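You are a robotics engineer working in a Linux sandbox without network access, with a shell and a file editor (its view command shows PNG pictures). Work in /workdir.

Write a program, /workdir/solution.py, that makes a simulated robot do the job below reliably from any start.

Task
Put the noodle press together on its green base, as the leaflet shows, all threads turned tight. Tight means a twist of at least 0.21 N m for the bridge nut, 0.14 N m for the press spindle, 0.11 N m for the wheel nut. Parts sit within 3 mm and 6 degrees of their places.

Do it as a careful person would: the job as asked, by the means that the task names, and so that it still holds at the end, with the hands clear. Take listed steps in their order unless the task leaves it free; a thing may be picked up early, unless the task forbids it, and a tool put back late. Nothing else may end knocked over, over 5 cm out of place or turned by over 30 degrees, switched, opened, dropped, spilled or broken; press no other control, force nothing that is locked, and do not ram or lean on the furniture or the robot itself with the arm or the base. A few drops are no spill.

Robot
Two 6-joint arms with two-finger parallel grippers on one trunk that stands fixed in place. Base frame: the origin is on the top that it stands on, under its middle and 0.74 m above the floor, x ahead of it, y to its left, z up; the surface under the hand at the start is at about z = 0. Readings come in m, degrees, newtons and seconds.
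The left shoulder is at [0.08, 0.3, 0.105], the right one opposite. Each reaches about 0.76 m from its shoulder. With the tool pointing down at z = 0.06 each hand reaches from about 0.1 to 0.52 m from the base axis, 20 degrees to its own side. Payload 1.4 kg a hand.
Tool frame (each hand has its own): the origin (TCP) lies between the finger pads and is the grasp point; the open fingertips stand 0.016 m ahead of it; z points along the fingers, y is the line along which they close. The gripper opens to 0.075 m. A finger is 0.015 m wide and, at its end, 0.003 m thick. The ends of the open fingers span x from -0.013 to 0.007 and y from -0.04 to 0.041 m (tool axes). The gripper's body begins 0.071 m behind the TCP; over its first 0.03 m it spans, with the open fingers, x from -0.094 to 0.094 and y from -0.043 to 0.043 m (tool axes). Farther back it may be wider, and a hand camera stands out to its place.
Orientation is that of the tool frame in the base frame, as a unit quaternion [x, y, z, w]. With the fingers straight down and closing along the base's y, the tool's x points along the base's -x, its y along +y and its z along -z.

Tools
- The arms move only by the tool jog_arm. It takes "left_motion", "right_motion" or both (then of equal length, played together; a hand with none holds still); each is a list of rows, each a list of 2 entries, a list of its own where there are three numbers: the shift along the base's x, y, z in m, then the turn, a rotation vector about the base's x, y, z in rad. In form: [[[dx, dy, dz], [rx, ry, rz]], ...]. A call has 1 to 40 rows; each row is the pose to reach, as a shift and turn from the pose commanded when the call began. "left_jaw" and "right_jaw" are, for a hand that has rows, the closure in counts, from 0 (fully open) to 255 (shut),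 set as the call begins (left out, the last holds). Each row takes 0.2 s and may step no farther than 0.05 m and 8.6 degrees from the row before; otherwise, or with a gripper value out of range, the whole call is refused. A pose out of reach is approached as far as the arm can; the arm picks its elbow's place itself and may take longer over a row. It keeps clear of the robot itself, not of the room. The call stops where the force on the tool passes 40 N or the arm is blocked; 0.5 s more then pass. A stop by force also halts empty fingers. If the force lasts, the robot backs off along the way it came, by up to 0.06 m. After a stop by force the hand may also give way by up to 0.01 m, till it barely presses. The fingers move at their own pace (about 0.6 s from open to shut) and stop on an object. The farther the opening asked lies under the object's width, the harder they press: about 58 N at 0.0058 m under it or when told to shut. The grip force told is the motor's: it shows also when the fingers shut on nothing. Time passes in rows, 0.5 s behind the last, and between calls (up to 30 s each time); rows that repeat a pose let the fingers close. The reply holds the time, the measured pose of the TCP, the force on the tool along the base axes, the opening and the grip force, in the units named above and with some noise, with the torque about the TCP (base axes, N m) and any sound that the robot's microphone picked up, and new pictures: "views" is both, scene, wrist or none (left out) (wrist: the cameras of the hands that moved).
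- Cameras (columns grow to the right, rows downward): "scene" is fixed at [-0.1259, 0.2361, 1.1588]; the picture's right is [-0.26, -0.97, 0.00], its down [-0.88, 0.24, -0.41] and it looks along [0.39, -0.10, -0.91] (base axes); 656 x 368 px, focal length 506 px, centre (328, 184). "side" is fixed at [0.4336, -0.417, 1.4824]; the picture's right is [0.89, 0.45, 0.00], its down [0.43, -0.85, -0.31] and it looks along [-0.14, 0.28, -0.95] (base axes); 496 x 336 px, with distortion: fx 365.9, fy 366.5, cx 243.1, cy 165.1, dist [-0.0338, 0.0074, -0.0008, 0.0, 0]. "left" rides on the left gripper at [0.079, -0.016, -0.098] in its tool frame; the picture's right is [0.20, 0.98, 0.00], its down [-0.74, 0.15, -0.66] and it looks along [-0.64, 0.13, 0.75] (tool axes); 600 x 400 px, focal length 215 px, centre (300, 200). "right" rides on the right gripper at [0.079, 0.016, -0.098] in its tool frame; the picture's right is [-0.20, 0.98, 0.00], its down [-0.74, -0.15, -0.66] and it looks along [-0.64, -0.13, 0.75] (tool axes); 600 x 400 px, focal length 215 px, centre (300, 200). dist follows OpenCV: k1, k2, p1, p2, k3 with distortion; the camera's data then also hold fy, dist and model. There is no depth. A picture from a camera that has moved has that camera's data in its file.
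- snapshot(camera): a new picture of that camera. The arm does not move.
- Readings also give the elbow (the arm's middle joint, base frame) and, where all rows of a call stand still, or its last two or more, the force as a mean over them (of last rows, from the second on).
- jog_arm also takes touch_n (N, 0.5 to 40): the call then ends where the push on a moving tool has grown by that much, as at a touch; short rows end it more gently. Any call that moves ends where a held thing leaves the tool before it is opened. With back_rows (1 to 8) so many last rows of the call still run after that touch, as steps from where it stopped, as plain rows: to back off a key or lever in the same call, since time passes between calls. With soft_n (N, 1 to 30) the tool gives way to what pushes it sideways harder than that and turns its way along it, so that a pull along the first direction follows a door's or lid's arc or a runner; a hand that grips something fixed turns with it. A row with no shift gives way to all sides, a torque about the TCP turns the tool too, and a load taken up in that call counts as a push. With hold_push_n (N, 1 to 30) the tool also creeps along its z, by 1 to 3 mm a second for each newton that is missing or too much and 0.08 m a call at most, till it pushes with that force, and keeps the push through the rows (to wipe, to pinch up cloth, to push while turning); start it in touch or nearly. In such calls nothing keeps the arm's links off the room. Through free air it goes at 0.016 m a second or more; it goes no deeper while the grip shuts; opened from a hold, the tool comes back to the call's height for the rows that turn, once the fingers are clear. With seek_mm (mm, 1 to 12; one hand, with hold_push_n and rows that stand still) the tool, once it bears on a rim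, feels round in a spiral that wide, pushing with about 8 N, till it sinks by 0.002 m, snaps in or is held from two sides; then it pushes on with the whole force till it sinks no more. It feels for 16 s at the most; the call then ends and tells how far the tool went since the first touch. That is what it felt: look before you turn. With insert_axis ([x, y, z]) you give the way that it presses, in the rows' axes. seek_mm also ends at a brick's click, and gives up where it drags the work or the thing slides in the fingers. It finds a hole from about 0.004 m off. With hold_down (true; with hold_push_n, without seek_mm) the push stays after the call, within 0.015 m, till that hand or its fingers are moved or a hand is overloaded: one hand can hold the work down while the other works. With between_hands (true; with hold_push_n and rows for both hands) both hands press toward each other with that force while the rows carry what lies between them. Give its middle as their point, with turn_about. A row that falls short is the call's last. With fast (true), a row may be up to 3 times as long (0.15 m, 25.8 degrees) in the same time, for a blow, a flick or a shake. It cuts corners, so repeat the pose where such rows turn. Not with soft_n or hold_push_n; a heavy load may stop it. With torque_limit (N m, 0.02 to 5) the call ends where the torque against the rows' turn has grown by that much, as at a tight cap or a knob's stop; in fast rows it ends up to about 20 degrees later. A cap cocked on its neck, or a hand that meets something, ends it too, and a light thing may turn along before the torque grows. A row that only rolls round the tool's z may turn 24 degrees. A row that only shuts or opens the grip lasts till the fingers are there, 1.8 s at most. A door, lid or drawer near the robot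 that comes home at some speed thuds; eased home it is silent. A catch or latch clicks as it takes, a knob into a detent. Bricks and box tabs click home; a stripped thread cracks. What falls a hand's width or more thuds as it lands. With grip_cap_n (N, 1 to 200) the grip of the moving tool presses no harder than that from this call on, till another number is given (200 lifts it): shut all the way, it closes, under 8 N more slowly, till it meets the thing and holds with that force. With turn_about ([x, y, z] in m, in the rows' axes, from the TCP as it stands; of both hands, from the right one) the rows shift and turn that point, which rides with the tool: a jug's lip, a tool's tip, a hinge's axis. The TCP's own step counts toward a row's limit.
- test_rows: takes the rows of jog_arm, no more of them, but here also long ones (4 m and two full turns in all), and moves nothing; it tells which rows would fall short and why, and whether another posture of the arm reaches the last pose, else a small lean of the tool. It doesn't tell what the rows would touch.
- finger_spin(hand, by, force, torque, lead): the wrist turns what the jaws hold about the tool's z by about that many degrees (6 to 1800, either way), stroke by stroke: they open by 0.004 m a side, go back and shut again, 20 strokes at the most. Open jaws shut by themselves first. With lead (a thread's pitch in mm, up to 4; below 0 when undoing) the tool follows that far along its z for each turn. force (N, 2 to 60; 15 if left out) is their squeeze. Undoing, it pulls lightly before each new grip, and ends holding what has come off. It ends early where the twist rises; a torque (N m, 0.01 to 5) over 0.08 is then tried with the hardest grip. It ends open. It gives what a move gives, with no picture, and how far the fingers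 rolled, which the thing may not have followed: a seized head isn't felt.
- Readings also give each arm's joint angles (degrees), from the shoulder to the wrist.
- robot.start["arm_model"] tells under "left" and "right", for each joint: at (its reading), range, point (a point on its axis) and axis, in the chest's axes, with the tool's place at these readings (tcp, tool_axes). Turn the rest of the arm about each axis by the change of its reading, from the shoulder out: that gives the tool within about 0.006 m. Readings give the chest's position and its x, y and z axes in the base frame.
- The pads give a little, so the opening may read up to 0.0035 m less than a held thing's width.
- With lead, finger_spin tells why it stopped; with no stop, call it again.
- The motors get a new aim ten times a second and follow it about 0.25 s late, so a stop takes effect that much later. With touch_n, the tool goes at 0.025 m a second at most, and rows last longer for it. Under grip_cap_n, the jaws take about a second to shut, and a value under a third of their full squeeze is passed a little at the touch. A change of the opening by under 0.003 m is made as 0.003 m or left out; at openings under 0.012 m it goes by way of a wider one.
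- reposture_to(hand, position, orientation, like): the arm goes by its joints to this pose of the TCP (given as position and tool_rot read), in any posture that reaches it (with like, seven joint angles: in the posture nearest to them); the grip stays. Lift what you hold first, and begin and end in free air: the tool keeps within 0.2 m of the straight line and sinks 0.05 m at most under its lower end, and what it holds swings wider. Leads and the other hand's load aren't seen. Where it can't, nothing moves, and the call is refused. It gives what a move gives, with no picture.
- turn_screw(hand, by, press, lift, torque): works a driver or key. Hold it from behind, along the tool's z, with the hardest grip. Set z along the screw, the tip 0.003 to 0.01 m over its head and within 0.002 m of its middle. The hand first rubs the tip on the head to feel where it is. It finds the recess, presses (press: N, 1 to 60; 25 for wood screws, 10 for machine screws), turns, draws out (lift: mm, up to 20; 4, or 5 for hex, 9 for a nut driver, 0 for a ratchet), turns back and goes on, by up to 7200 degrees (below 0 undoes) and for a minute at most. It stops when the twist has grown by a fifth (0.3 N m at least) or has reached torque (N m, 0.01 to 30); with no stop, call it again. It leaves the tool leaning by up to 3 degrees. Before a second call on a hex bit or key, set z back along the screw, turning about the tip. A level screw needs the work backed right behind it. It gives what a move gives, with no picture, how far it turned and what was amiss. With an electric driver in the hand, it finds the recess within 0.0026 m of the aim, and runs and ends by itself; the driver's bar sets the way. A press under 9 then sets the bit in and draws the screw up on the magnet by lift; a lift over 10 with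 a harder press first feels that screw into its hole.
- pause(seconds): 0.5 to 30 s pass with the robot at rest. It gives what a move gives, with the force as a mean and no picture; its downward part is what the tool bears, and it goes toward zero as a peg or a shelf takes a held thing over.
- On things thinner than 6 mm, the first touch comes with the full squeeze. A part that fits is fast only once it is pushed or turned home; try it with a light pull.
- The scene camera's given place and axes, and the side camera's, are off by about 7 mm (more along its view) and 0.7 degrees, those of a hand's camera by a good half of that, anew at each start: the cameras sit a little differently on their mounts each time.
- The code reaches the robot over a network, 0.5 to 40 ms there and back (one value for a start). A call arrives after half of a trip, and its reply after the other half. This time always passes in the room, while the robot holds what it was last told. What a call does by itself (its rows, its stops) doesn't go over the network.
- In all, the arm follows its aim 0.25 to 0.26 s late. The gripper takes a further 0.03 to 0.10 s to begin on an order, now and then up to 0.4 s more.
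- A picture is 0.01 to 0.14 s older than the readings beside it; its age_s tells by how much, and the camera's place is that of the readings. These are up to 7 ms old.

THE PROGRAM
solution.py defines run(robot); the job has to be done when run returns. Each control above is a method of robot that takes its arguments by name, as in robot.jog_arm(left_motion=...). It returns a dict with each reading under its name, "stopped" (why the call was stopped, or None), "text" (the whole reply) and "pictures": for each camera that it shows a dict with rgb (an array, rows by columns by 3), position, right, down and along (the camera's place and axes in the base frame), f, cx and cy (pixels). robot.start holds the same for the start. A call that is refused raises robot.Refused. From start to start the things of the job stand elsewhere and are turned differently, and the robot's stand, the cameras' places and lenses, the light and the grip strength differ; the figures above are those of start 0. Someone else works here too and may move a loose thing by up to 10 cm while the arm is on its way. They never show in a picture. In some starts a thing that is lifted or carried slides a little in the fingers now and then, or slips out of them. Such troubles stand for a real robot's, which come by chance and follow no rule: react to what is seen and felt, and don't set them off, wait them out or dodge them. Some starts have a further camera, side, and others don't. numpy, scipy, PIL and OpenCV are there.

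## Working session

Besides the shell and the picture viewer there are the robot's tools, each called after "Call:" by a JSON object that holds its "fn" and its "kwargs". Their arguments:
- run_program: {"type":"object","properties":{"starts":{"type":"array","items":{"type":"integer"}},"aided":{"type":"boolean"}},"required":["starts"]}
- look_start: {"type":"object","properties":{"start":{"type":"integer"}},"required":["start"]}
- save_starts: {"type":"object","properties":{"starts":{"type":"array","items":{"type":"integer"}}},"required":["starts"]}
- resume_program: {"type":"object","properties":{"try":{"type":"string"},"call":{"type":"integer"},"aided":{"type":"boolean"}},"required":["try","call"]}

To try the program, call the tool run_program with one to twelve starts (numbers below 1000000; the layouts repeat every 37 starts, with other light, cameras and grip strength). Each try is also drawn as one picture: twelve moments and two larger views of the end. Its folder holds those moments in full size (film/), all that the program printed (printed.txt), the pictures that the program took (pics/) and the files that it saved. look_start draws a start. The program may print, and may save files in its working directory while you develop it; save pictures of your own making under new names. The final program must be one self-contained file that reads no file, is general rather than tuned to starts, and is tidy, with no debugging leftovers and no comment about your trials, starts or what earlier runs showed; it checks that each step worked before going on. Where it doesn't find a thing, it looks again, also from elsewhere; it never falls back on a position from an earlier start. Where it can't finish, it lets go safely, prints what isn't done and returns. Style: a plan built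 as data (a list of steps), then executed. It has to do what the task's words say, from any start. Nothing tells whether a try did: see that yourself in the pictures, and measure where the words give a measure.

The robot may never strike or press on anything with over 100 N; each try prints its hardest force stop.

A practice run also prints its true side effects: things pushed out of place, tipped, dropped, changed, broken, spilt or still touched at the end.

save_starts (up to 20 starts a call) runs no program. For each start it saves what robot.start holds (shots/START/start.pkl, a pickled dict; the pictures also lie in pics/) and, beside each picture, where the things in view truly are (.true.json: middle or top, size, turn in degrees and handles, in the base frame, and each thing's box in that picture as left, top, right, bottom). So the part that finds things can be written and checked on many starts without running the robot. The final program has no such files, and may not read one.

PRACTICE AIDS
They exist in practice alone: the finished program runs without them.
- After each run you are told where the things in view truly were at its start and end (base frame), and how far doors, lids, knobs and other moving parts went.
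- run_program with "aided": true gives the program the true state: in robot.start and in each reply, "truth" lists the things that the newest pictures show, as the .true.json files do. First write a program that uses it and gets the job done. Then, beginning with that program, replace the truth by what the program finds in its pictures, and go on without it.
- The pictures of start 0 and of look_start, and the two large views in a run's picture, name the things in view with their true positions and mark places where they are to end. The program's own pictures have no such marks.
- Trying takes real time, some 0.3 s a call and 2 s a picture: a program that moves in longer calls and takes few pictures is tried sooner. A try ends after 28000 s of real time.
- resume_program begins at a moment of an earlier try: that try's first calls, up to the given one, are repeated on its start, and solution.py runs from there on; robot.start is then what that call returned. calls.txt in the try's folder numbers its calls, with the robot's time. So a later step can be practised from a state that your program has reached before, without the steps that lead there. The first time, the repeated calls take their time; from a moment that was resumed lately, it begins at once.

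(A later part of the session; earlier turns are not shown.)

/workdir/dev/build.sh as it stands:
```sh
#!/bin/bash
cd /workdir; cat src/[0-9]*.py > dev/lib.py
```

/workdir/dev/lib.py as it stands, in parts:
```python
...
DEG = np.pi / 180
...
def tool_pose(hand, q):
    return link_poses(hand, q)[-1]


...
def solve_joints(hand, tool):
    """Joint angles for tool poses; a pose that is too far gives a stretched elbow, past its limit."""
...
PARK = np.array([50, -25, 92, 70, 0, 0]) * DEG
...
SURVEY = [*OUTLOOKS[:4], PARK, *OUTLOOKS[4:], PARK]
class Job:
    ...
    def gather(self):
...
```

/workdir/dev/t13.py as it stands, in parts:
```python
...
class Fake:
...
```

```bash
cd /workdir; cat src/40_find.py src/50_motion.py
```

```text
# ---------------------------------------------------------------- finding things

Sighting = namedtuple("Sighting", "view kind pixel point pose overlap")
STOCK = {"base": 1, "barrel yoke": 1, "press bridge": 1, "hand wheel": 1, "dough barrel": 1, "noodle die": 1,
         "wooden plunger": 1, "wooden block": 1, "tall pillar": 2, "short pillar": 2, "wheel nut": 1,
         "bridge nut": 2, "thrust pad": 1, "drip pan": 1, "noodle sieve": 1, "press spindle": 1}


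def paints_of(kind):
    return frozenset(piece.colour for piece in SHAPES[kind]) - SHINY


def piece_corners(piece):
    angles = np.arange(16) * np.pi / 8
    rim = (np.array([(1, 1), (1, -1), (-1, 1), (-1, -1)]) * piece.half if piece.half
           else piece.radius * np.c_[np.cos(angles), np.sin(angles)]) + [piece.x, 0]
    return np.vstack([np.c_[rim, np.full(len(rim), height)] for height in (piece.low, piece.high)])


@lru_cache(None)
def corners_of(kind):
    """Points that span a thing's painted pieces."""
    return np.vstack([piece_corners(piece) for piece in SHAPES[kind] if piece.colour in paints_of(kind)])


def blobs(view, paints):
    """Convex outlines of the patches of some colours that the view shows whole."""
    smooth = cv2.GaussianBlur(view.rgb, (0, 0), 0.7)
    mask = ((sum(likeness(colour, smooth) for colour in paints) > 0.5) & (view.open > 1.5)).astype(np.uint8)
    mask = cv2.morphologyEx(mask, cv2.MORPH_CLOSE, np.ones((3, 3), np.uint8))
    outlines = []
    for contour in cv2.findContours(mask, cv2.RETR_EXTERNAL, cv2.CHAIN_APPROX_NONE)[0]:
        if cv2.contourArea(contour) > 12 and view.is_open(contour[:, 0], 2.9).mean() > 0.85:
            outlines.append(cv2.convexHull(np.float32(contour + [[0.5, -0.4], [-0.4, 0.5], [1.4, 0.5], [0.5, 1.4]]).reshape(-1, 2)))
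    return outlines


def centroid(outline):
    moments = cv2.moments(outline)
    return np.array([moments["m10"], moments["m01"]]) / max(moments["m00"], 1e-9)


def on_plane(camera, rays, height):
    """Where rays (camera's frame) meet a level plane."""
    rays = rays @ np.swapaxes(camera[..., :3, :3], -1, -2)
    eye = camera[..., None, :3, 3]
    return eye + rays * ((height - eye[..., 2]) / np.minimum(rays[..., 2], -1e-3))[..., None]


def sightings(world, view, kinds, least_overlap):
    """Every way to explain one of the view's patches as a thing resting on the table."""
    camera, found = world.camera_at(view)[0], []
    for paints in dict.fromkeys(filter(None, map(paints_of, kinds))):
        for outline, kind in product(blobs(view, paints), [kind for kind in kinds if paints_of(kind) == paints]):
            corners, pixel, yaw = corners_of(kind), centroid(outline), 0.0
            height = corners[:, 2].max() / 2
            spot = on_plane(camera, view.rays(pixel[None]), height)[0]
            if length(spot[:2] - [0.35, 0]) > 0.9 or length(spot - camera[:3, 3]) > 3 * camera[2, 3]:
                continue
            if SHAPES[kind][0].half:
                _, sides, angle = cv2.minAreaRect(np.float32(on_plane(camera, view.rays(outline[:, 0]), height)[:, :2]))
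                yaw = (angle + 90 * (sides[0] < sides[1])) * DEG
            pose = shift(*spot[:2]) @ turn(2, yaw)
            for _ in range(2):
                drawn = cv2.convexHull(np.float32(view.project(carry(inverse(camera) @ pose, corners))))
                pose[:3, 3] += spot - on_plane(camera, view.rays(centroid(drawn)[None]), height)[0]
            shared = cv2.intersectConvexConvex(outline, drawn)[0]
            overlap = shared / (cv2.contourArea(outline) + cv2.contourArea(drawn) - shared)
            if overlap > least_overlap:
                found.append(Sighting(view, kind, pixel, carry(inverse(pose), spot[None])[0], pose, overlap))
    return found


def guess_wrist(world, hand, own, others):
    """Sets an arm's errors to the wrist offsets under which the sightings agree best."""
    offsets = np.mgrid[-10:10.1:1.0, -7:7.1:1.0, -10.5:10.6:1.5].reshape(3, -1).T * DEG
    doubt = arm_doubt(hand)
    errors = offsets @ np.linalg.solve(doubt[3:6, 3:6], doubt[3:6])
    cameras = {view: true_links(hand, view.stances[hand].q, errors)[-1] @ world.mount(hand)
               for view in {sighting.view for sighting in own}}
    spots = [on_plane(cameras[s.view], s.view.rays(s.pixel[None]), s.point[2])[:, 0] for s in own]
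    spots += [carry(s.pose, s.point[None]) for s in others]
    score = -0.1 * ((offsets / ARM_SPREAD[3:6]) ** 2).sum(1)
    for (i, first), (j, second) in product(enumerate(own), enumerate(own + others)):
        if i < j and first.kind == second.kind and first.view is not second.view:
            score += first.overlap * second.overlap / (1 + (length(spots[i] - spots[j]) / 0.015) ** 2)
    world.belief.mean[world.belief.index["arm", hand]] = errors[score.argmax()]


def agreeing_groups(found, radius):
    """Groups of sightings of one thing, the best first; a patch counts only once."""
    groups = []
    while found:
        spots, kinds = np.array([s.pose[:2, 3] for s in found]), np.array([s.kind for s in found])
        closeness = np.maximum(1 - (length(spots[:, None] - spots) / radius) ** 2, 0) * (kinds[:, None] == kinds)
        best = closeness[np.argmax(closeness @ np.array([s.overlap for s in found]) ** 4)]
        groups.append([s for s, close in zip(found, best) if close > 0])
        used = {(s.view, tuple(s.pixel)) for s in groups[-1]}
        found = [s for s in found if (s.view, tuple(s.pixel)) not in used]
    return groups


def missing(world, kind):
    return sum(thing.kind == kind for thing in world.things) < STOCK[kind]


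def has_room(world, kind, pose):
    middle = carry(pose, bounding_ball(kind)[0][None])
    return all(piece_distance(piece, carry(inverse(world.pose(thing)), middle)) > 0.008
               for thing in world.things for piece in SHAPES[thing.kind])


def resting_spread(kind, millimetres, degrees):
    return spread_of([millimetres, millimetres, 0.05], [0.03, 0.03, degrees if SHAPES[kind][0].half else 0.03])


def map_table(world, views):
    """Calibrates the arms and finds the coloured things, all from a round of views."""
    for hand in SIDE:
        world.fit_mount([view for view in views if view.camera == hand])
    start = world.belief.mean.copy()
    found = {view: sightings(world, view, STOCK, 0.55) for view in views}
    trusted = set(world.mounts) - set(SIDE)
    for hand in 2 * sorted(SIDE, key=lambda hand: -sum(len(found[view]) for view in views if view.camera == hand)):
        guess_wrist(world, hand, [s for view in views if view.camera == hand for s in found[view]],
                    [s for view in views if view.camera in trusted - {hand} for s in found[view]])
        found.update({view: sightings(world, view, STOCK, 0.62) for view in views if view.camera == hand})
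        trusted.add(hand)
    matches = []
    groups = agreeing_groups([s for view in views for s in found[view]], 0.03)
    for group in sorted(groups, key=lambda group: colour_of(group[0].kind) != "green"):
        kind = group[0].kind
        if len(group) >= 3 and missing(world, kind) and has_room(world, kind, group[0].pose):
            thing = world.add(kind, max(group, key=lambda s: s.overlap).pose, resting_spread(kind, 30, 4))
            matches += [Match(s.view, thing, np.tile(s.point, (2, 1)), np.eye(2), s.pixel, np.full(2, 0.04), 2, None)
                        for s in group]
    prior = world.prior()
    prior[0][:len(start)] = start
    world.adjust(prior, matches, 5.0)
    return world.fit(views, 3, prior), prior


def find_leaflet(world, views, base):
    """The leaflet leans behind the base; it is where the views show dense print."""
    pose = world.pose(base)
    behind = pose @ turn(2, np.pi / 2 * np.sign(pose[0, 1]))
    back, aside, yaw = np.mgrid[0.15:0.31:0.008, -0.16:0.161:0.01, -16:16.1:2].reshape(3, -1)
    poses = behind @ shift(back, aside, 0.004) @ turn(2, yaw * DEG) @ turn(1, -60 * DEG)
    face = [(up, side, 0) for up in (0.03, 0.1, 0.17, 0.24) for side in (-0.185, -0.09, 0, 0.09, 0.185)]
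    frame = [(-0.02, side, 0) for _, side, _ in face[:5]] + [(up, side, 0) for up, _, _ in face[::5] for side in (-0.23, 0.23)]
    score, seen = 0.0, 0.5
    for view in views:
        grey = view.rgb.mean(2)
        ink = cv2.morphologyEx(grey, cv2.MORPH_BLACKHAT, np.ones((7, 7), np.uint8)) > 0.2
        ink = cv2.morphologyEx(np.float32(ink), cv2.MORPH_CLOSE, np.ones((15, 15), np.uint8))
        pixels = view.project(carry(inverse(world.camera_at(view)[0]) @ poses, np.array(face + frame)))
        shown = view.is_open(pixels)
        score = score + ((sample(cv2.GaussianBlur(ink, (0, 0), 3), pixels) - 0.3) * shown) @ np.r_[np.ones(len(face)), -np.ones(len(frame))]
    return world.add("leaflet", poses[score.argmax()], spread_of(1, 1))


GRID = 2 * MM


def unexplained(world, view, camera):
    """Pixels that show neither the robot, nor a known thing, nor anything colourful."""
    rgb = cv2.blur(view.rgb, (5, 5))
    taken = np.uint8((rgb.min(2) < 0.72 * rgb.max(2)) | (view.open < 2))
    for thing in world.things:
        for piece in SHAPES[thing.kind]:
            corners = carry(inverse(camera) @ world.thing_at(thing, view.stances)[0], piece_corners(piece))
            if (corners[:, 2] > 0.02).any():
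                cv2.fillConvexPoly(taken, cv2.convexHull(np.int32(view.project(corners[corners[:, 2] > 0.02]))), 1)
    return np.float32(1 - cv2.dilate(taken, np.ones((7, 7), np.uint8)))


def level_map(world, views, spots, feature):
    """A feature of the views, averaged over them on a level grid of spots."""
    total, weights = 0.0, 1.0
    for view in views:
        camera = world.camera_at(view)[0]
        seen = carry(inverse(camera), spots)
        pixels = view.project(seen)
        coarse = spots[::4, ::4]
        hidden = balls_hide(world.robot_balls(view), camera[:3, 3], coarse.reshape(-1, 3)).reshape(coarse.shape[:2])
        weight = (sample(unexplained(world, view, camera), pixels) * cv2.resize(np.float32(~hidden), spots.shape[1::-1])
                  * (seen[..., 2] > 0.02) * (view.focal[0] / 200) * camera[2, 3] ** 2 / length(seen) ** 3)
        total, weights = total + weight * feature(view.rgb.mean(2), pixels), weights + weight
    return total / weights


def ridges(grey, pixels):
    raised = cv2.morphologyEx(cv2.GaussianBlur(grey, (0, 0), 0.6), cv2.MORPH_TOPHAT, np.ones((5, 5), np.uint8))
    return sample(raised**2 / (raised**2 + 0.05**2), pixels)


def edge_directions(grey, pixels):
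    """Edges as complex numbers whose angle is twice that of their normal."""
    slopes = np.gradient(cv2.GaussianBlur(sample(grey, pixels), (0, 0), 0.6))
    slope = slopes[0] + 1j * slopes[1]
    return slope**2 / (np.abs(slope) ** 2 + 0.04**2)


def lying_pose(kind, x, y, yaw):
    """A round thing on its side, with its middle at (x, y) and its top toward the yaw."""
    return (shift(x, y, max(piece.radius for piece in SHAPES[kind])) @ turn(2, yaw) @ turn(1, np.pi / 2)
            @ shift(*-bounding_ball(kind)[0]))


def find_shiny(world, views, kind, middle=(0.38, 0.0), reach=(0.52, 0.85)):
    """The likeliest pose of a steel thing near a place on the table, and its score."""
    x, y = np.mgrid[middle[0] - reach[0]:middle[0] + reach[0]:GRID, middle[1] - reach[1]:middle[1] + reach[1]:GRID]
    cells, piece = np.moveaxis(np.mgrid[-30:31, -30:31], 0, -1) * GRID, SHAPES[kind][0]
    if piece.colour == "rim":
        field = level_map(world, views, np.dstack([x, y, 0 * x + piece.high]), ridges)
        off = (length(cells) - (piece.radius + piece.bore) / 2) / (2.5 * MM)
        ring = (1 - off**2) * np.exp(-off**2 / 2)
        trials = [(cv2.filter2D(field, -1, ring / ring.clip(0).sum()), np.eye(4))]
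    else:
        field, trials = level_map(world, views, np.dstack([x, y, 0 * x + 0.013]), edge_directions), []
        for yaw in np.arange(36) * 10 * DEG:
            pose = lying_pose(kind, 0, 0, yaw)
            local = carry(inverse(pose), np.dstack([cells, np.full(cells.shape[:2], 0.013)]))
            inside = ramp(np.min([piece_distance(piece, local) for piece in SHAPES[kind]], 0), GRID / 2, -GRID / 2)
            slopes = np.gradient(cv2.GaussianBlur(inside, (0, 0), 0.8))
            stencil = (slopes[0] + 1j * slopes[1]) ** 2
            stencil /= np.abs(stencil).sum()
            trials.append((sum(cv2.filter2D(np.float32(part(field)), -1, part(stencil) - cv2.GaussianBlur(part(stencil), (0, 0), 8))
                               for part in (np.real, np.imag)), pose))
    score, pose = max(trials, key=lambda trial: trial[0].max())
    return shift(x.flat[score.argmax()], y.flat[score.argmax()]) @ pose, score


# ---------------------------------------------------------------- free space and ways through it

class Trouble(Exception):
    """Something did not go as planned."""


AMPLE = 0.04


@lru_cache(None)
def body_balls(kind):
    """Points all through a thing, as balls without size."""
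    points = []
    for piece in SHAPES[kind]:
        if piece.half:
            section = list(product(*(np.linspace(-half, half, int(half / 0.008) + 2) for half in piece.half)))
        else:
            section = [radius * np.array([np.cos(angle), np.sin(angle)]) for radius in np.arange(piece.radius, 0, -0.018)
                       for angle in np.linspace(0, 2 * np.pi, int(radius / 0.003) + 5, endpoint=False)]
        heights = np.linspace(piece.low, piece.high, int((piece.high - piece.low) / 0.02) + 2)
        points += [(*spot, height, 0) for spot in section for height in heights]
    return np.array(points)


def gaps_between(balls, others):
    """Distances between the surfaces of each ball and each other ball."""
    first, second = balls[..., :3], np.swapaxes(others[..., :3], -1, -2)
    square = (first**2).sum(-1, keepdims=True) - 2 * first @ second + (second**2).sum(-2, keepdims=True)
    return np.sqrt(np.maximum(square, 0)) - balls[..., 3:] - others[..., None, :, 3]


class Space:
    """The room that one arm has, with its jaws at some opening and perhaps a load (kind, pose in the tool)."""

    def __init__(self, world, hand, opening, load=None, without=(), other_q=None):
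        self.hand, self.error, other = hand, world.belief["arm", hand], OTHER[hand]
        self.carried = hand_balls(hand, opening)
        self.fingers = slice(len(self.carried) - 2 * len(FINGER_BALLS), len(self.carried))
        if load:
            self.carried = np.vstack([self.carried, place_balls(load[1], body_balls(load[0]))])
        things = [(thing.kind, world.pose(thing)) for thing in world.things if thing.holder != hand and thing not in without]
        self.obstacles = [(SHAPES[kind], inverse(pose)) for kind, pose in things]
        self.bounds = np.float32([place_balls(pose, np.r_[bounding_ball(kind)][None])[0] for kind, pose in things])
        links = true_links(other, world.stances[other].q if other_q is None else other_q, world.belief["arm", other])
        self.robot = np.float32(np.vstack([MAST_BALLS, foot_balls(hand), foot_balls(other), arm_balls(links),
                                           place_balls(links[-1], HAND_HULL)]))

    def joints(self, poses):
        return true_joints(self.hand, poses, self.error)

    def room(self, q):
        """For rows of joint angles, the least distance to anything (AMPLE at most)."""
        if len(q) > 400:
            return np.concatenate([self.room(q[i:i + 400]) for i in range(0, len(q), 400)])
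        links = true_links(self.hand, q, self.error)
        arm, carried = np.float32(arm_balls(links)), np.float32(place_balls(links[-1], self.carried))
        balls = np.concatenate([carried, arm[:, 3:]], 1).reshape(-1, 4)
        gaps = np.minimum(balls[:, 2] - balls[:, 3], gaps_between(balls, self.robot).min(-1))
        for (pieces, into), near in zip(self.obstacles, gaps_between(self.bounds, balls) < AMPLE):
            if near.any():
                local = carry(into, balls[near, :3])
                gaps[near] = np.min([gaps[near]] + [piece_distance(piece, local) - balls[near, 3] for piece in pieces], 0)
        gaps = gaps.reshape(len(q), len(self.carried) + arm.shape[1] - 3) - 3 * MM
        gaps[:, self.fingers] += 7 * MM
        own = gaps_between(carried[:, ::2], arm[:, :11]).min((1, 2))
        wrist_out = carry(inverse(links[0]), links[4][:, None, :3, 3])[:, 0, 0] - 0.05
        return np.min([gaps.min(1), own, wrist_out], 0).clip(None, AMPLE)

    def ease(self, poses):
        """For tool poses: 1 where they are comfortable, 0 or less where they can't be taken."""
        q = self.joints(poses.reshape(-1, 4, 4))
        ease = np.minimum((joint_leeway(q) - 2.5 * DEG) / (6 * DEG), 1)
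        ease[ease > 0] = np.minimum(ease[ease > 0], (self.room(q[ease > 0]) - 2 * MM) / (4 * MM))
        return ease.reshape(poses.shape[:-2])

    def way(self, start, goal):
        """Postures between which the arm can move straight in its joints."""
        ends = np.array([start, goal])
        rooms, random = self.room(ends), np.random.default_rng(0)
        for margin, tries in ((0.025, 120), (0.014, 400), (0.007, 1200)):

            def reach(first, last):
                q = np.linspace(first, last, int(joint_travel(last - first) / margin) + 2)
                wanted = np.minimum(margin, (rooms - 1.5 * MM + 0.15 * joint_travel(q[:, None] - ends)).min(1))
                for i in range(0, len(q), 16):
                    blocked = np.flatnonzero(self.room(q[i:i + 16]) < wanted[i:i + 16])
                    if len(blocked):
                        return q[max(i + blocked[0] - 2, 0)]
                return last

            way = connect(start, goal, reach, tries, random)
            if way:
                return shorten(way, reach)
        raise Trouble("there is no free way for the arm")


def joint_travel(change):
    """About how far any point of the arm moves for a change of its joints."""
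    return length(change * [0.5, 0.5, 0.45, 0.27, 0.2, 0.14])


def connect(start, goal, reach, tries, random):
    """Grows a tree of postures from either end till they meet."""
    if reach(start, goal) is goal:
        return [start, goal]
    trees = [[start]], [[goal]]

    def grow(tree, target):
        branch = tree[joint_travel(np.array([branch[-1] for branch in tree]) - target).argmin()]
        end = reach(branch[-1], target)
        if joint_travel(end - branch[-1]) > 0:
            tree.append(branch + [end])
        return end

    for attempt in range(tries):
        own, other = trees[attempt % 2], trees[1 - attempt % 2]
        upward = np.array([0, -0.5, -0.3, 0, 0, 0]) + random.normal(size=6) * [0.4, 0.3, 0.3, 0.4, 0.4, 0.6]
        target = own[random.integers(len(own))][-1] + random.uniform(0.1, 1) * upward
        end = grow(own, np.clip(target, JOINT_LOW + 4 * DEG, JOINT_HIGH - 4 * DEG))
        if own[-1][-1] is end and grow(other, end) is end:
            return trees[0][-1] + trees[1][-1][-2::-1]
    return None


def shorten(way, reach):
    for _ in range(2 if len(way) > 2 else 0):
        rest = [q for first, last in zip(way, way[1:]) for q in np.linspace(first, last, 4)[1:]]
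        way = way[:1]
        while rest:
            farthest = next((i for i in range(len(rest) - 1, 0, -1) if reach(way[-1], rest[i]) is rest[i]), 0)
            way, rest = way + [rest[farthest]], rest[farthest + 1:]
    return way


# ---------------------------------------------------------------- moving an arm

def paced(hand, q, speed):
    """Rows along a finely given path that start and end gently."""
    poses = tool_pose(hand, q)
    steps = step_between(poses[:-1], poses[1:])
    rows = np.max([length(steps[:, :3]) / 0.045, length(steps[:, 3:]) / (8 * DEG),
                   np.abs(np.diff(q, axis=0)).max(1) / (12 * DEG)], 0) / speed
    done = np.r_[0, np.cumsum(rows + 1e-9)]
    shares = np.r_[0.3, 0.7, np.ones(int(done[-1])), 0.6, 0.25] if done[-1] > 0.4 else np.ones(1)
    return np.array([np.interp(np.cumsum(shares) / shares.sum() * done[-1], done, joint) for joint in q.T]).T


class Arm:
    """Moves one arm in true coordinates.  Its aim is the posture it would have if nothing held it back."""

    def __init__(self, robot, world, hand):
        self.robot, self.world, self.hand = robot, world, hand
        self.aim, self.reply, self.held = self.q, robot.start, None
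        self.keep_stances = False

    @property
    def q(self):
        return self.world.stances[self.hand].q

    @property
    def opening(self):
        return self.world.stances[self.hand].opening

    @property
    def pose(self):
        return self.world.tool(self.hand)

    @property
    def aimed_pose(self):
        return self.world.arm_at(self.hand, self.aim + self.world.belief[self.world.stances[self.hand]])[0]

    def joints(self, poses):
        belief = self.world.belief
        return true_joints(self.hand, poses, belief["arm", self.hand]) - belief[self.world.stances[self.hand]]

    def space(self, without=()):
        load = self.held and (self.held.kind, self.world.local(self.held))
        return Space(self.world, self.hand, self.opening, load, without)

    def follow(self, q, rest=0, pressing=False, opening=None, **options):
        """Runs through postures, one a row; tells whether it came to their end."""
        q = np.vstack([q, np.tile(q[-1], (rest, 1))])
        if opening is not None:
            options[self.hand + "_jaw"] = int(np.clip(round(255 * (1 - opening / FULL_OPENING)), 0, 255))
        views = options.pop("views", "none")
        for i in range(0, len(q), 40):
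            rows = step_between(tool_pose(self.hand, self.aim), tool_pose(self.hand, q[i:i + 40]))
            options[self.hand + "_motion"] = rows.reshape(-1, 2, 3).tolist()
            self.reply = self.robot.jog_arm(views=views if i + 40 >= len(q) else "none", **options)
            self.world.note(self.reply, self.keep_stances)
            whole = not self.reply["stopped"] and "out of reach" not in self.reply["text"]
            self.aim = q[i:i + 40][-1] if pressing and whole else self.q
            if not whole:
                return False
        return True

    def glide(self, pose, speed=0.6, **options):
        """Moves the tool in a straight line."""
        start = self.aimed_pose
        q = self.joints(nudged(start, np.linspace(0, 1, 30)[:, None] * step_between(start, pose)))
        return self.follow(paced(self.hand, q, speed), **options)

    def travel(self, goal, space=None, **options):
        """Moves to a posture round whatever is in the way."""
        way = (space or self.space()).way(self.aim, goal)
        return self.follow(np.vstack([paced(self.hand, np.linspace(first, last, 40), 0.8 if self.held else 1.0)
                                      for first, last in zip(way, way[1:])]), **options)

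    def settle(self, pose, within=0.7 * MM, tries=4):
        """Makes up for the joints' friction till the tool is at the pose."""
        for _ in range(tries):
            miss = step_between(self.pose, pose)
            if length(miss[:3]) < within and length(miss[3:]) < 0.7 * DEG:
                break
            self.glide(pose)

    def stay(self, rows=1, **options):
        return self.follow(np.tile(self.aim, (rows, 1)), **{"pressing": True, **options})
```

```bash
cd /workdir; cat src/60_plan.py src/70_job.py; echo ------; cat dev/t13.py dev/util.py dev/tv.py dev/t5.py dev/t10.py dev/mont.py; cat solution.py
```

```text
# ---------------------------------------------------------------- choosing hand and grip

Hold = namedtuple("Hold", "pose width opening merit")
Transfer = namedtuple("Transfer", "hand hold take goal")


def holds(width, opening, low, tilts, radius=0.0, azimuths=(0,), merit=0.0):
    """Ways to hold a thing (mm, degrees), with the best tilt first.

    The fingertips reach down to low.  They close on the thing's axis, or on a wall at that radius.
    """
    found = []
    for (rank, tilt), azimuth, side in product(enumerate(tilts), azimuths, (1, -1) if radius else (1,)):
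        tool = turn(1, np.pi - tilt * DEG) @ shift(z=-6 * MM)
        depth = -carry(tool, FINGER[2:5] * MM)[:, 2].min()
        pose = turn(2, azimuth * DEG) @ shift(0, side * radius * MM, low * MM + depth) @ tool
        found.append(Hold(pose, width * MM, opening * MM, merit - 0.08 * rank))
    return found


HOLDS = {
    "drip pan": holds(2.4, 18, 6, (15, 0, 30, -15, 45), radius=50.4),
    "noodle sieve": holds(2.6, 18, 15, (15, 0, 30, -15, 45), radius=46),
    "short pillar": holds(23, 40, 34, (61, 58, 64, 40, 20, 0, -20)),
    "tall pillar": holds(23, 40, 48, (45, 55, 35, 65, 20, 0, -20)),
    "barrel yoke": holds(69, 75, 2.5, (30, 40, 20, 0, -20), azimuths=(42, -42, 0)),
    "noodle die": holds(54.6, 68, 6.5, (15, 30, 0, 45, -20)),
    "dough barrel": holds(50, 70, 28, (30, 45, 15, 0, 55, -20)),
    "wooden plunger": holds(40, 58, 63, (35, 45, 25, 60, 10, -10)),
    "thrust pad": holds(19.4, 34, 9.5, (30, 40, 20, 50, 0, -20)),
    "press bridge": holds(30, 48, 3, (30, 40, 20, 0, -20))
    + holds(26, 44, 16, (30, 40, 50, 20, 0), azimuths=(30, 60, 90, -30, -60), merit=-0.4),
    "bridge nut": holds(28, 44, 4, (42, 35, 46, 25, 0, -20)),
    "press spindle": holds(26, 42, 31, (65, 55, 75, 45, 90, 35, 105, -60, -45, -75, -90)),
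    "hand wheel": holds(9.5, 22, 2.5, (35, 42, 25, 0, -20), radius=40.7),
    "wheel nut": holds(24, 40, 3, (42, 35, 46, 25, 0, -20)),
}
FOLDS = {"barrel yoke": 2, "press bridge": 2, "hand wheel": 6}
HOVER = 0.05
PARK = np.array([50, -25, 92, 70, 0, 0]) * DEG


def mirrored(hand, q):
    """A posture given for the left arm, for either arm."""
    return q * [SIDE[hand], 1, 1, 1, SIDE[hand], SIDE[hand]]


def symmetries(kind, steps=36):
    count = FOLDS.get(kind, steps)
    return turn(2, np.arange(count) * 2 * np.pi / count)


def column_ease(space, tools, rise):
    """How easily the tool takes each pose and moves straight up from it."""
    heights = np.linspace(0, rise, int(rise / 0.04) + 2)
    ease = np.where(np.abs(tools[..., 2, 1]) < 0.15, 1.0, 0.0)
    for height in np.roll(heights, 1):
        ease[ease > 0] = np.minimum(ease[ease > 0], space.ease(shift(z=height) @ tools[ease > 0]))
    return ease


def comfort(space, tools, rise):
    """Like column_ease, with a liking for much room and a straight wrist."""
    ease = column_ease(space, tools, rise)
    q = space.joints(shift(z=0.02) @ tools[ease > 0])
    ease[ease > 0] += 1 + 10 * space.room(q) - 0.25 * q[:, 4] ** 2 - 0.05 * q[:, 5] ** 2
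    return np.where(ease > 0, ease, -np.inf)


class Chooser:
    """Works out who takes a thing how, and whether it must be set down on the way."""

    def __init__(self, world, thing):
        self.world, self.thing = world, thing
        self.options = list(product(SIDE, HOLDS[thing.kind]))
        self.spaces = {(hand, opening): Space(world, hand, opening, None, [thing], mirrored(OTHER[hand], PARK))
                       for hand, opening in {(hand, hold.opening) for hand, hold in self.options}}

    def rate(self, option, poses, rise, steps=36):
        """The comfort of a hand and hold, for poses of the thing and each of its symmetries."""
        hand, hold = option
        tools = poses[..., None, :, :] @ symmetries(self.thing.kind, steps) @ hold.pose
        return comfort(self.spaces[hand, hold.opening], tools, rise) + hold.merit / 2

    def free_spots(self):
        kind = self.thing.kind
        yaws = np.arange(0, 360 / FOLDS[kind], 30) if kind in FOLDS else [0]
        x, y, yaw = np.array(list(product(np.arange(0.14, 0.56, 0.03), np.arange(-0.54, 0.55, 0.03), yaws))).T
        spots = shift(x, y) @ turn(2, yaw * DEG)
        space = next(iter(self.spaces.values()))
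        points = carry(spots, body_balls(kind)[body_balls(kind)[:, 2] == 0, :3] + 0.01 * UP)
        room = np.min([piece_distance(piece, carry(into, points)).min(1) for pieces, into in space.obstacles for piece in pieces], 0)
        return spots[room > 0.014], np.minimum(room[room > 0.014], 0.03)

    def choose(self, goal, rise):
        """The next transfer: to the goal (then its own goal is None), or to a spot on the table."""
        now = self.world.pose(self.thing)
        takes = [self.rate(option, now, HOVER) for option in self.options]
        take = np.array([rates.max() for rates in takes])
        put = np.array([self.rate(option, goal, rise).max() for option in self.options])
        if take.max() < 0 or put.max() < 0:
            raise Trouble("neither hand can " + ("take it" if take.max() < 0 else "reach its place"))
        best, spot = (take + put).argmax(), None
        if min(take[best], put[best]) < 1:
            spots, room = self.free_spots()
            first, second = ({i: np.minimum(self.rate(self.options[i], spots, HOVER, 12).max(1), ends[i] + 0.5) + ends[i]
                              for i in np.argsort(-ends)[:4] if ends[i] > 0} for ends in (take, put))
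            total = np.max(list(first.values()), 0) + np.max(list(second.values()), 0) + 30 * room
            if total.max(initial=-np.inf) > 2 * (take[best] + put[best]) + 1.5:
                best, spot = max(first, key=lambda i: first[i][total.argmax()]), spots[total.argmax()]
            elif take[best] + put[best] < 0:
                raise Trouble("there is no spot to change the grip at")
        hand, hold = self.options[best]
        return Transfer(hand, hold, symmetries(self.thing.kind)[takes[best].argmax()] @ hold.pose, spot)


# ---------------------------------------------------------------- the job

Step = namedtuple("Step", "kind x seat entry torque")
PLAN = [
    Step("drip pan", 0, 16, 20, 0),
    Step("noodle sieve", 0, 19, 32, 0),
    Step("short pillar", ROD_X, 16, 203, 0),
    Step("short pillar", -ROD_X, 16, 203, 0),
    Step("barrel yoke", 0, 71, 203, 0),
    Step("noodle die", 0, 81, 87, 0),
    Step("dough barrel", 0, 85, 95, 0),
    Step("wooden plunger", 0, 85, 145, 0),
    Step("thrust pad", 0, 156, 164, 0),
    Step("tall pillar", ROD_X, 81, 203, 0),
    Step("tall pillar", -ROD_X, 81, 203, 0),
    Step("press bridge", 0, 181, 203, 0),
    Step("bridge nut", ROD_X, 195, 203, 0.21),
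    Step("bridge nut", -ROD_X, 195, 203, 0.21),
    Step("press spindle", 0, 175, 205, 0.14),
    Step("hand wheel", 0, 224, 246, 0),
    Step("wheel nut", 0, 236, 246, 0.11),
]
PICTURE = {"rest": 2, "views": "wrist"}
OUTLOOKS = np.array([[-12, -15, 87, 80, -8, -72], [-2, -22, 99, 78, -33, -99], [54, 6, 84, 73, -53, -106],
                     [89, -20, 108, 81, -64, -104], [58, -18, 94, 81, 21, 72], [1, -24, 104, 81, 42, 104]]) * DEG
SURVEY = [*OUTLOOKS[:4], PARK, *OUTLOOKS[4:], PARK]


class Job:
    def __init__(self, robot):
        self.robot, self.world = robot, World()
        self.world.note(robot.start)
        self.arms = {hand: Arm(robot, self.world, hand) for hand in SIDE}
        self.base = None

    def rise(self, arm):
        """Lifts the tool straight up, leaning it outward as much as the wrist needs."""
        start = arm.pose
        tilts = np.arange(0, 60, 2)[:, None] * DEG * np.r_[0, 0, 0, -np.sin(arm.q[0]), np.cos(arm.q[0]), 0]
        path = [arm.q]
        for height in np.arange(0.015, 0.28 - start[2, 3], 0.015):
            q = arm.joints(shift(z=height) @ nudged(start, tilts))
            path.append(q[np.minimum(joint_leeway(q), 3 * DEG).argmax()])
        if len(path) > 1:
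            arm.follow(paced(arm.hand, np.array(path), 0.5))

    def gather(self):
        world = self.world
        views = [world.view(camera, picture) for camera, picture in self.robot.start["pictures"].items()]
        for arm in self.arms.values():
            arm.keep_stances = True
        for arm in self.arms.values():
            self.rise(arm)
        for hand, postures in (("left", [PARK]), ("right", SURVEY), ("left", SURVEY)):
            arm = self.arms[hand]
            for q in postures:
                arm.travel(mirrored(hand, q), **({} if q is PARK else PICTURE))
                if q is not PARK:
                    views.append(world.view(hand, arm.reply["pictures"][hand]))
        for camera in sorted(set(world.mounts) - set(SIDE)):
            views.append(world.view(camera, self.robot.snapshot(camera=camera)["pictures"][camera]))
        for arm in self.arms.values():
            arm.keep_stances = False
        return views

    def survey(self):
        world, views = self.world, self.gather()
        map_table(world, views)
        self.base = next(thing for thing in world.things if thing.kind == "base")
        find_leaflet(world, views, self.base)
        for kind in ("noodle sieve", "drip pan", "press spindle"):
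            world.add(kind, find_shiny(world, views, kind)[0], resting_spread(kind, 2, 5))

    def seat_pose(self, step):
        return self.world.pose(self.base) @ shift(step.x * MM, 0, step.seat * MM)
------
from tv import *
from util import start
for q in [*SURVEY,PARK]:
    L=link_poses('left',q);b=place_balls(L[-1],hand_balls('left',0.075));print(L[-1][:3,3].round(3),(b[:,2]-b[:,3]).min().round(3),(L[-1]@camera_mount('left'))[:3,3].round(2))
class Fake:
    def __init__(s,n): s.start=start(n);s.P={h:tool_pose(h,read_joints(h,s.start)) for h in SIDE};s.rows=0;s.low=9;s.lee=9;s.n=0
    def snapshot(s,camera): return s.start
    def jog_arm(s,**k):
        s.n+=1
        for h in SIDE:
            if h+'_motion' in k:
                r=np.array(k[h+'_motion']).reshape(-1,6);P=nudged(s.P[h],r);d=step_between(np.r_[s.P[h][None],P[:-1]],P);assert length(d[:,:3]).max()<0.05 and length(d[:,3:]).max()<0.15
                s.P[h]=P[-1];s.rows+=len(r);s.lee=min(s.lee,joint_leeway(solve_joints(h,P)).min()/DEG)
                if s.n>2: s.low=min(s.low,P[:,2,3].min())
        o=dict(s.start,stopped=None)
        for h in SIDE:
            q=solve_joints(h,s.P[h])/DEG;g=SIDE[h];o[h+'_joint angles']=[-g*q[0],q[1],0,q[2],q[3],g*q[4]+90,-g*q[5]];o[h+'_position']=s.P[h][:3,3];o[h+'_tool_rot']=Rotation.from_matrix(s.P[h][:3,:3]).as_quat()
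        return o
if __name__=='__main__':
  for n in (0,1,25,27,30):
    f=Fake(n);t=time.time();Job(f).gather();print(n,f.n,f.rows,round(f.low,3),round(f.lee,1),round(time.time()-t,1))
import numpy as np, cv2, pickle, json, glob
def start(s): return pickle.load(open(f'/workdir/shots/{s}/start.pkl','rb'))
def truth(s):
    seen={}
    for f in sorted(glob.glob(f'/workdir/shots/{s%37}/pics/*.true.json')):
        for t in json.load(open(f))['things']: seen[(t['name'],tuple(t['centre']))]=t
    return list(seen.values())
def proj(p,P):
    R=np.array([p['right'],p['down'],p['along']]);c=(P-p['position'])@R.T
    z=np.maximum(c[...,2],1e-4);x,y=c[...,0]/z,c[...,1]/z
    if 'dist' in p:
        k1,k2,p1,p2,k3=p['dist'];r=x*x+y*y;k=1+k1*r+k2*r*r+k3*r**3
        x,y=x*k+2*p1*x*y+p2*(r+2*x*x),y*k+p1*(r+2*y*y)+2*p2*x*y
    return np.stack([p['f']*x+p['cx'],p.get('fy',p['f'])*y+p['cy']],-1)
def top(p,z=0,res=0.003):
    X,Y=np.meshgrid(np.arange(0.95,-0.1,-res),np.arange(0.87,-0.87,-res),indexing='ij')
    uv=proj(p,np.stack([X,Y,0*X+z],-1)).astype(np.float32)-0.5
    return cv2.remap(p['rgb'][...,::-1],uv[...,0],uv[...,1],cv2.INTER_LINEAR)
def grid(ims,cols):
    ims=list(ims)
    while len(ims)%cols: ims.append(0*ims[0])
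    return np.vstack([np.hstack(ims[i:i+cols]) for i in range(0,len(ims),cols)])
from lib import *
import lib
from util import truth, grid
import pickle, time, sys
def load(run,s): return pickle.load(open(f'/workdir/runs/{run}_start{s}/log.pkl','rb'))
def tpose(t):
    c=np.array(t['centre'])
    if t['name']=='press spindle' and t['tilt']>45:
        return shift(*c)@turn(2,t['yaw']*DEG)@turn(1,np.pi/2)@shift(z=-0.0355)
    return shift(c[0],c[1],t['foot_top_z'][0])@turn(2,t['yaw']*DEG)
def draw(w,view,matches=(),sc=2,grip=True):
    im=cv2.resize(view.raw[...,::-1],None,fx=sc,fy=sc,interpolation=cv2.INTER_CUBIC)
    def dot(p,c):
        if np.all(np.abs(p)<3000): cv2.circle(im,tuple(np.rint((p*sc-0.5)*8).astype(int).tolist()),6,c,-1,cv2.LINE_AA,3)
    if w.things:
      for t,o in w.outlines(view,w.things).items():
        for p in o[1]: dot(p,(255,0,255))
    if grip and view.camera in SIDE:
        pts,_=gripper_contour(view.camera,view.stances[view.camera].opening)
        for p in view.project(carry(inverse(w.mount(view.camera)),pts)): dot(p,(0,255,255))
    for m in matches:
        if m.view is view:
            miss=w.misfit(m)[0];cam=w.camera_at(view)[0]
            px=view.project(carry(inverse(cam)@w.thing_at(m.thing,view.stances)[0],m.points))
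            for p,n,d,k in zip(px,m.normals,miss,m.weights):
                if k>0: dot(p-n*d,(0,255,0) if abs(d)<1 else (0,0,255))
    return im[::-1,::-1] if view.camera in SIDE else im
from tv import *
def views_of(L,w):
    V=[]
    for n,c,r in L:
        if not r['pictures']: continue
        if 'time' in r: w.note(r,True)
        for c,p in r['pictures'].items(): V.append(w.view(c,p))
    return V
def compare(w,s):
    T=truth(s);A=[];B=[];N=[];miss=[]
    for t in T:
        c=np.array(t['centre'][:2]);c2=[carry(w.pose(x),bounding_ball(x.kind)[0][None])[0,:2] for x in w.things if x.kind==t['name']]
        d=[length(c-x) for x in c2]
        if d and min(d)<0.03: A.append(c2[np.argmin(d)]);B.append(c);N.append(t['name'])
        else: miss.append(t['name'])
    A=np.array(A)@[1,1j];B=np.array(B)@[1,1j];a=A-A.mean();b=B-B.mean();r=(b*a.conj()).sum();e=abs(a*r/abs(r)-b)*1000
    return f'n={len(w.things)} miss={miss} lack={[k for k in STOCK if sum(t.kind==k for t in w.things)<STOCK[k] and k not in miss]} rms={np.sqrt((e**2).mean()):.1f} max={e.max():.1f} {N[e.argmax()]} scale={abs(r)/(abs(a)**2).sum():.4f}'
if __name__=='__main__':
  for s in map(int,sys.argv[2:]):
    w=World();V=views_of(load(sys.argv[1],s),w);t=time.time();ms,_=map_table(w,V)
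    print(s,round(time.time()-t,1),compare(w,s),[(w.belief['arm',h][3:6]/DEG).round(1).tolist() for h in SIDE])
from t5 import *
def second(sc):
    i=np.unravel_index(sc.argmax(),sc.shape);c=sc.copy();c[max(i[0]-20,0):i[0]+20,max(i[1]-20,0):i[1]+20]=0;return '%.2f/%.2f'%(sc.max(),c.max())
ims=[]
for s in map(int,sys.argv[2:]):
    w=World();V=views_of(load(sys.argv[1],s),w);t=time.time();ms,_=map_table(w,V);t1=time.time()
    base=[x for x in w.things if x.kind=='base'][0]
    lf=find_leaflet(w,V,base);t2=time.time();o=[]
    for k in ('noodle sieve','drip pan','press spindle'):
        P,sc=find_shiny(w,V,k);x=w.add(k,P,resting_spread(k,3,3));o.append(second(sc))
    print(s,np.round([t1-t,t2-t1,time.time()-t2],1),compare(w,s),o)
    for th,pts,sz in ((x,np.array([[0,0,0.],[0,0,.071]]),None),(lf,np.array([[0,-.21,0],[0,.21,0],[.297,.21,0],[.297,-.21,0]]),1)):
        pr=lambda v:v.project(carry(inverse(w.camera_at(v)[0])@w.pose(th),pts))
        v=max(V,key=lambda v:v.is_open(pr(v)).sum()*1000+min(np.ptp(pr(v),axis=0).max(),900)*(v.camera in SIDE));p=pr(v).clip(0,v.size);mid=(p.min(0)+p.max(0))/2;k=150/np.ptp(p,axis=0).max()/1.3
        A=np.array([[k,0,75-k*mid[0]],[0,k,75-k*mid[1]]]);im=cv2.warpAffine(v.raw[...,::-1],A,(150,150));q=np.int32((pr(v)-.5)@A[:,:2].T+A[:,2])
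        if sz: cv2.polylines(im,[q],True,(255,0,255))
        else: cv2.circle(im,tuple(q[0].tolist()),2,(255,0,255),-1);cv2.circle(im,tuple(q[1].tolist()),2,(0,255,0),-1);cv2.putText(im,str(s),(2,12),0,.4,(0,0,255))
        ims.append(im)
cv2.imwrite('../v/a.png',grid(ims,12))
import sys,cv2,numpy as np
# mont.py out cols scale rot files...
out,cols,sc,rot=sys.argv[1],int(sys.argv[2]),float(sys.argv[3]),int(sys.argv[4])
ims=[]
for f in sys.argv[5:]:
    i=cv2.imread(f)
    if rot and ('left' in f or 'right' in f): i=i[::-1,::-1]
    i=cv2.resize(i,None,fx=sc,fy=sc,interpolation=cv2.INTER_CUBIC if sc>1 else cv2.INTER_AREA)
    cv2.putText(i,f.split('/')[-1][:-4],(4,14),0,0.5,(0,255,255),1);ims.append(i)
H=max(i.shape[0] for i in ims);W=max(i.shape[1] for i in ims)
ims=[cv2.copyMakeBorder(i,0,H-i.shape[0],0,W-i.shape[1],0) for i in ims]
while len(ims)%cols: ims.append(0*ims[0])
cv2.imwrite(out,np.vstack([np.hstack(ims[i:i+cols]) for i in range(0,len(ims),cols)]))
import sys; sys.path.insert(0,'/workdir/dev')
from ex import *
def run(robot):
    x=X(robot);x.rise()
    h='right'
    p=np.array([0.37,-0.1,0.29]);R=grip_R(0.5,np.radians(58));x.repost(h,p,R);q0=ik(h,p,R)[0]
    for d in list(np.arange(1,7)*0.2)+list(1.2-np.arange(1,13)*0.2)+list(-1.2+np.arange(1,10)*0.2):
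        x.rows(h,[fk(h,q0+np.radians(d))])
    x.rec('pause',robot.pause(seconds=1));x.rec('pause',robot.pause(seconds=5))
    for A,n,rep in ((0.8,8,1),(-0.8,8,1),(0.8,8,2)):
        x.rows(h,[fk(h,q0+np.radians(A*(1-i/n)*(-1)**i)) for i in range(n+1) for _ in range(rep)])
    for d in (8,0,-8,0):
        x.goq(h,q0+np.radians(d)*np.array([1,-1,1,-1,1,1]),hold=0);x.rec('pause',robot.pause(seconds=0.5))
    for j in (40,80,120,160,200,240,255,200,190,186,100):
        o=x.rows(h,[x.cmd[h]],jaw=j);print(j,o['right_gripper_width'],o['time'],end='; ')
    x.save()
```

View /workdir/start0/pics/000_scene.png

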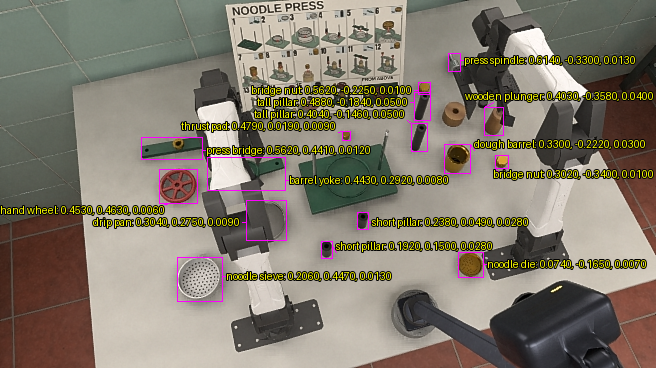

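```bash
cd /workdir; ls v | head -50; ls runs; ls runs/005_start0/pics | head -80
```

```text
a.jpg
a.png
b.jpg
b.png
003_start0
004_start0
005_start0
006_start0
006_start1
006_start10
006_start11
006_start2
006_start3
006_start4
006_start5
006_start6
006_start7
006_start8
006_start9
007_start0
007_start4
007_start5
007_start9
000_left.json
000_left.png
000_right.json
000_right.png
000_scene.json
000_scene.png
000_side.json
000_side.png
010_right.json
010_right.png
010_scene.json
010_scene.png
011_left.json
011_left.png
012_right.json
012_right.png
016_right.json
016_right.png
020_right.json
020_right.png
020_scene.json
020_scene.png
027_left.json
027_left.png
031_left.json
031_left.png
035_left.json
035_left.png
038_left.json
038_left.png
043_left.json
043_left.png
047_left.json
047_left.png
051_left.json
051_left.png
055_left.json
055_left.png
059_left.json
059_left.png
063_left.json
063_left.png
067_left.json
067_left.png
071_left.json
071_left.png
074_left.json
074_left.png
078_left.json
078_left.png
082_left.json
082_left.png
087_right.json
087_right.png
091_right.json
091_right.png
095_right.json
095_right.png
098_right.json
098_right.png
102_right.json
102_right.png
106_right.json
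106_right.png
109_right.json
109_right.png
113_right.json
113_right.png
117_right.json
117_right.png
121_right.json
121_right.png
124_right.json
124_right.png
128_right.json
128_right.png
130_right.json
130_right.png
130_scene.json
130_scene.png
```

```bash
cd /workdir; python dev/mont.py v/a.png 6 0.5 1 runs/005_start0/pics/0[1-9]*_{left,right}.png runs/005_start0/pics/1*_right.png && echo ok
```

```text
ok
```

View /workdir/v/a.png

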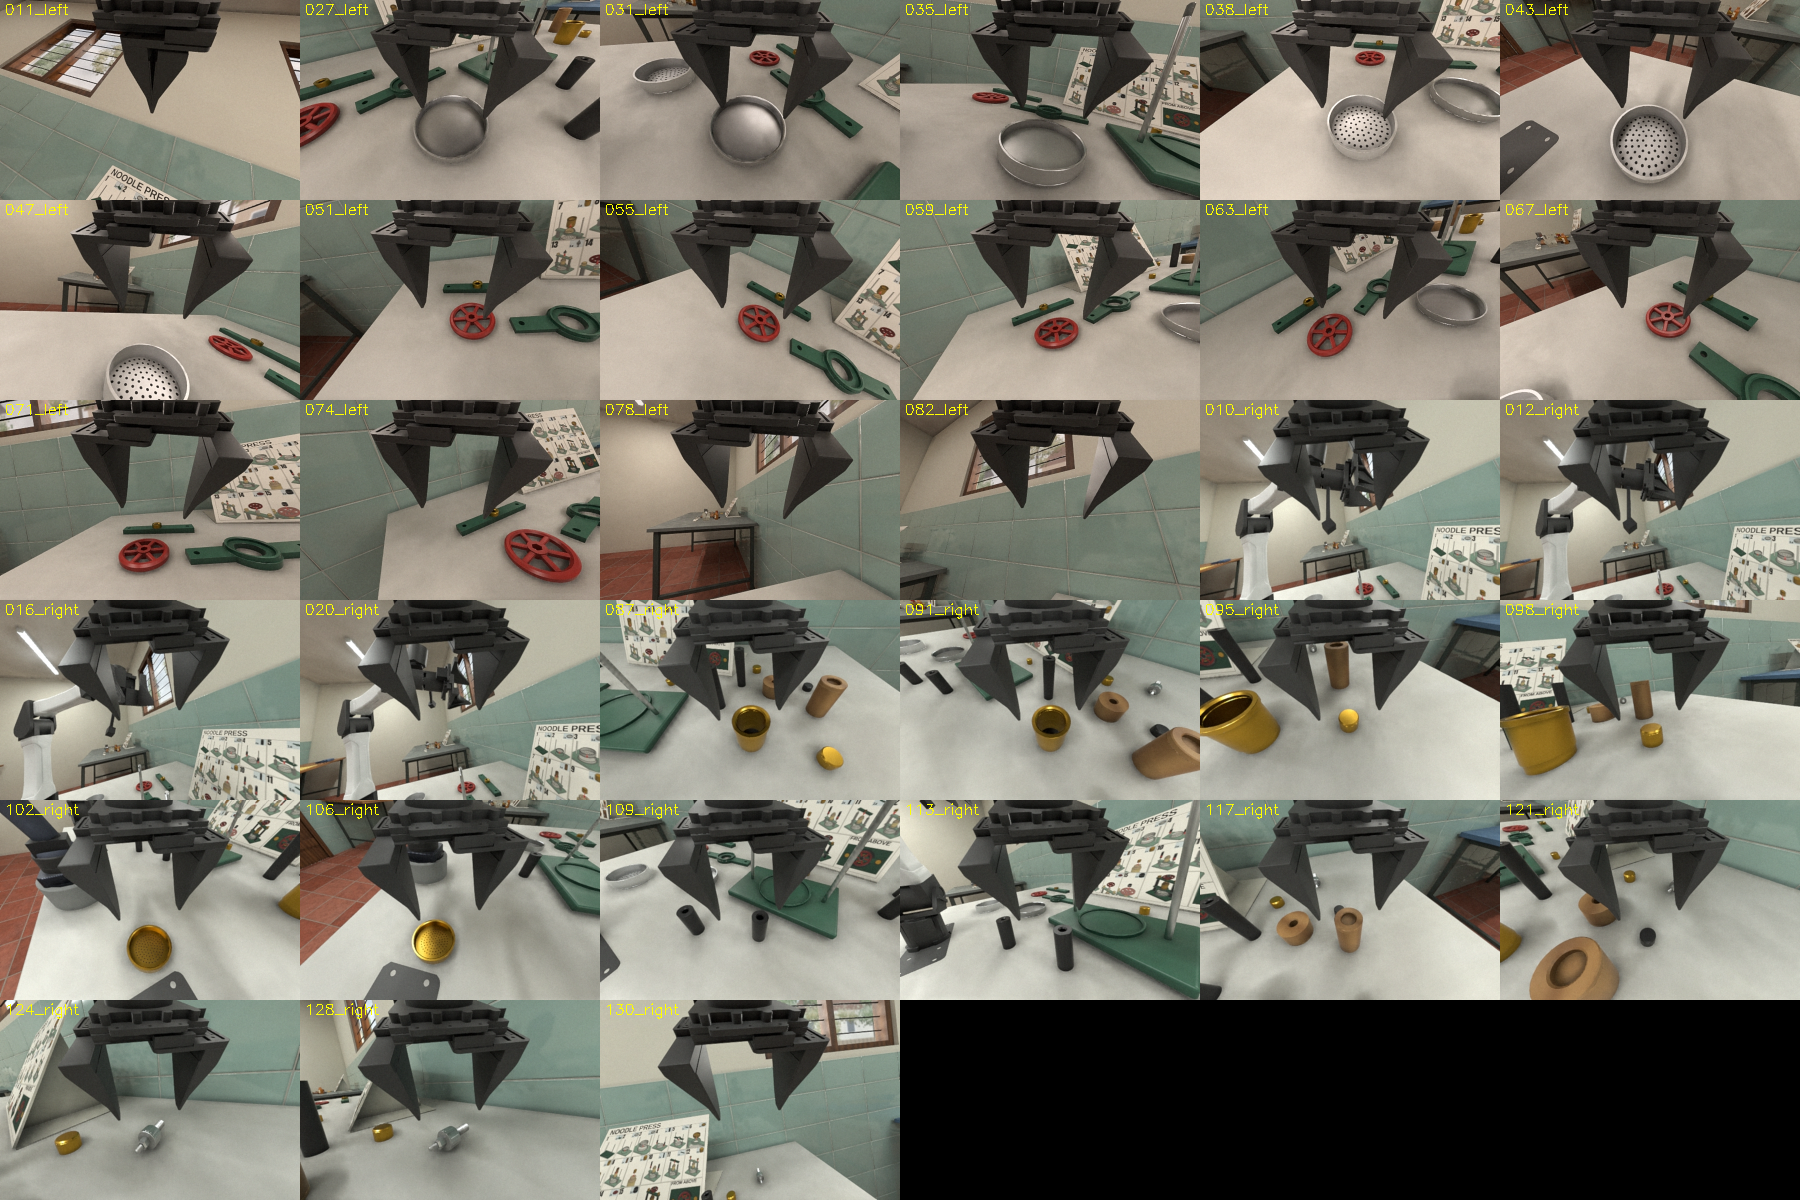

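```bash
cd /workdir/dev; export OMP_NUM_THREADS=1; bash build.sh; cat > /tmp/a.py <<'E'
import sys; sys.path.insert(0,'/workdir/dev')
from t13 import *
for q in [*SURVEY,PARK]:
    q2=solve_joints('left',tool_pose('left',q));print((q/DEG).round(),(q2/DEG).round())
old=Fake.jog_arm
def j(s,**k):
    o=old(s,**k);print(s.n,s.lee.round(1),end='; ');s.lee=9+np.float64(0);return o
Fake.jog_arm=j
Job(Fake(0)).gather()
E
python /tmp/a.py
```

```text
[0.304 0.182 0.281] 0.248 [0.23 0.13 0.37]
[0.288 0.165 0.294] 0.267 [0.26 0.16 0.42]
[0.391 0.486 0.297] 0.263 [0.36 0.51 0.42]
[0.232 0.501 0.317] 0.265 [0.18 0.52 0.43]
[0.216 0.486 0.289] 0.275 [0.15 0.38 0.31]
[0.1   0.55  0.271] 0.24 [0.03 0.5  0.36]
[0.266 0.447 0.291] 0.271 [0.23 0.44 0.41]
[0.216 0.486 0.289] 0.275 [0.15 0.38 0.31]
[0.216 0.486 0.289] 0.275 [0.15 0.38 0.31]
[-12. -15.  87.  80.  -8. -72.] [-12. -15.  87.  80.  -8. -72.]
[ -2. -22.  99.  78. -33. -99.] [ -2. -22.  99.  78. -33. -99.]
[  54.    6.   84.   73.  -53. -106.] [  54.    6.   84.   73.  -53. -106.]
[  89.  -20.  108.   81.  -64. -104.] [  89.  -20.  108.   81.  -64. -104.]
[ 50. -25.  92.  70.   0.   0.] [ 50. -25.  92.  70.   0.  -0.]
[ 58. -18.  94.  81.  21.  72.] [ 58. -18.  94.  81.  21.  72.]
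[  1. -24. 104.  81.  42. 104.] [  1. -24. 104.  81.  42. 104.]
[ 50. -25.  92.  70.   0.   0.] [ 50. -25.  92.  70.   0.  -0.]
[ 50. -25.  92.  70.   0.   0.] [ 50. -25.  92.  70.   0.  -0.]
1 -37.1; 2 -38.3; 3 -35.3; 4 -36.9; 5 8.1; 6 9.0; 7 7.0; 8 7.2; 9 7.0; 10 7.0; 11 7.2; 12 8.0; 13 8.1; 14 9.0; 15 7.0; 16 7.2; 17 7.0; 18 7.0; 19 7.2; 
```

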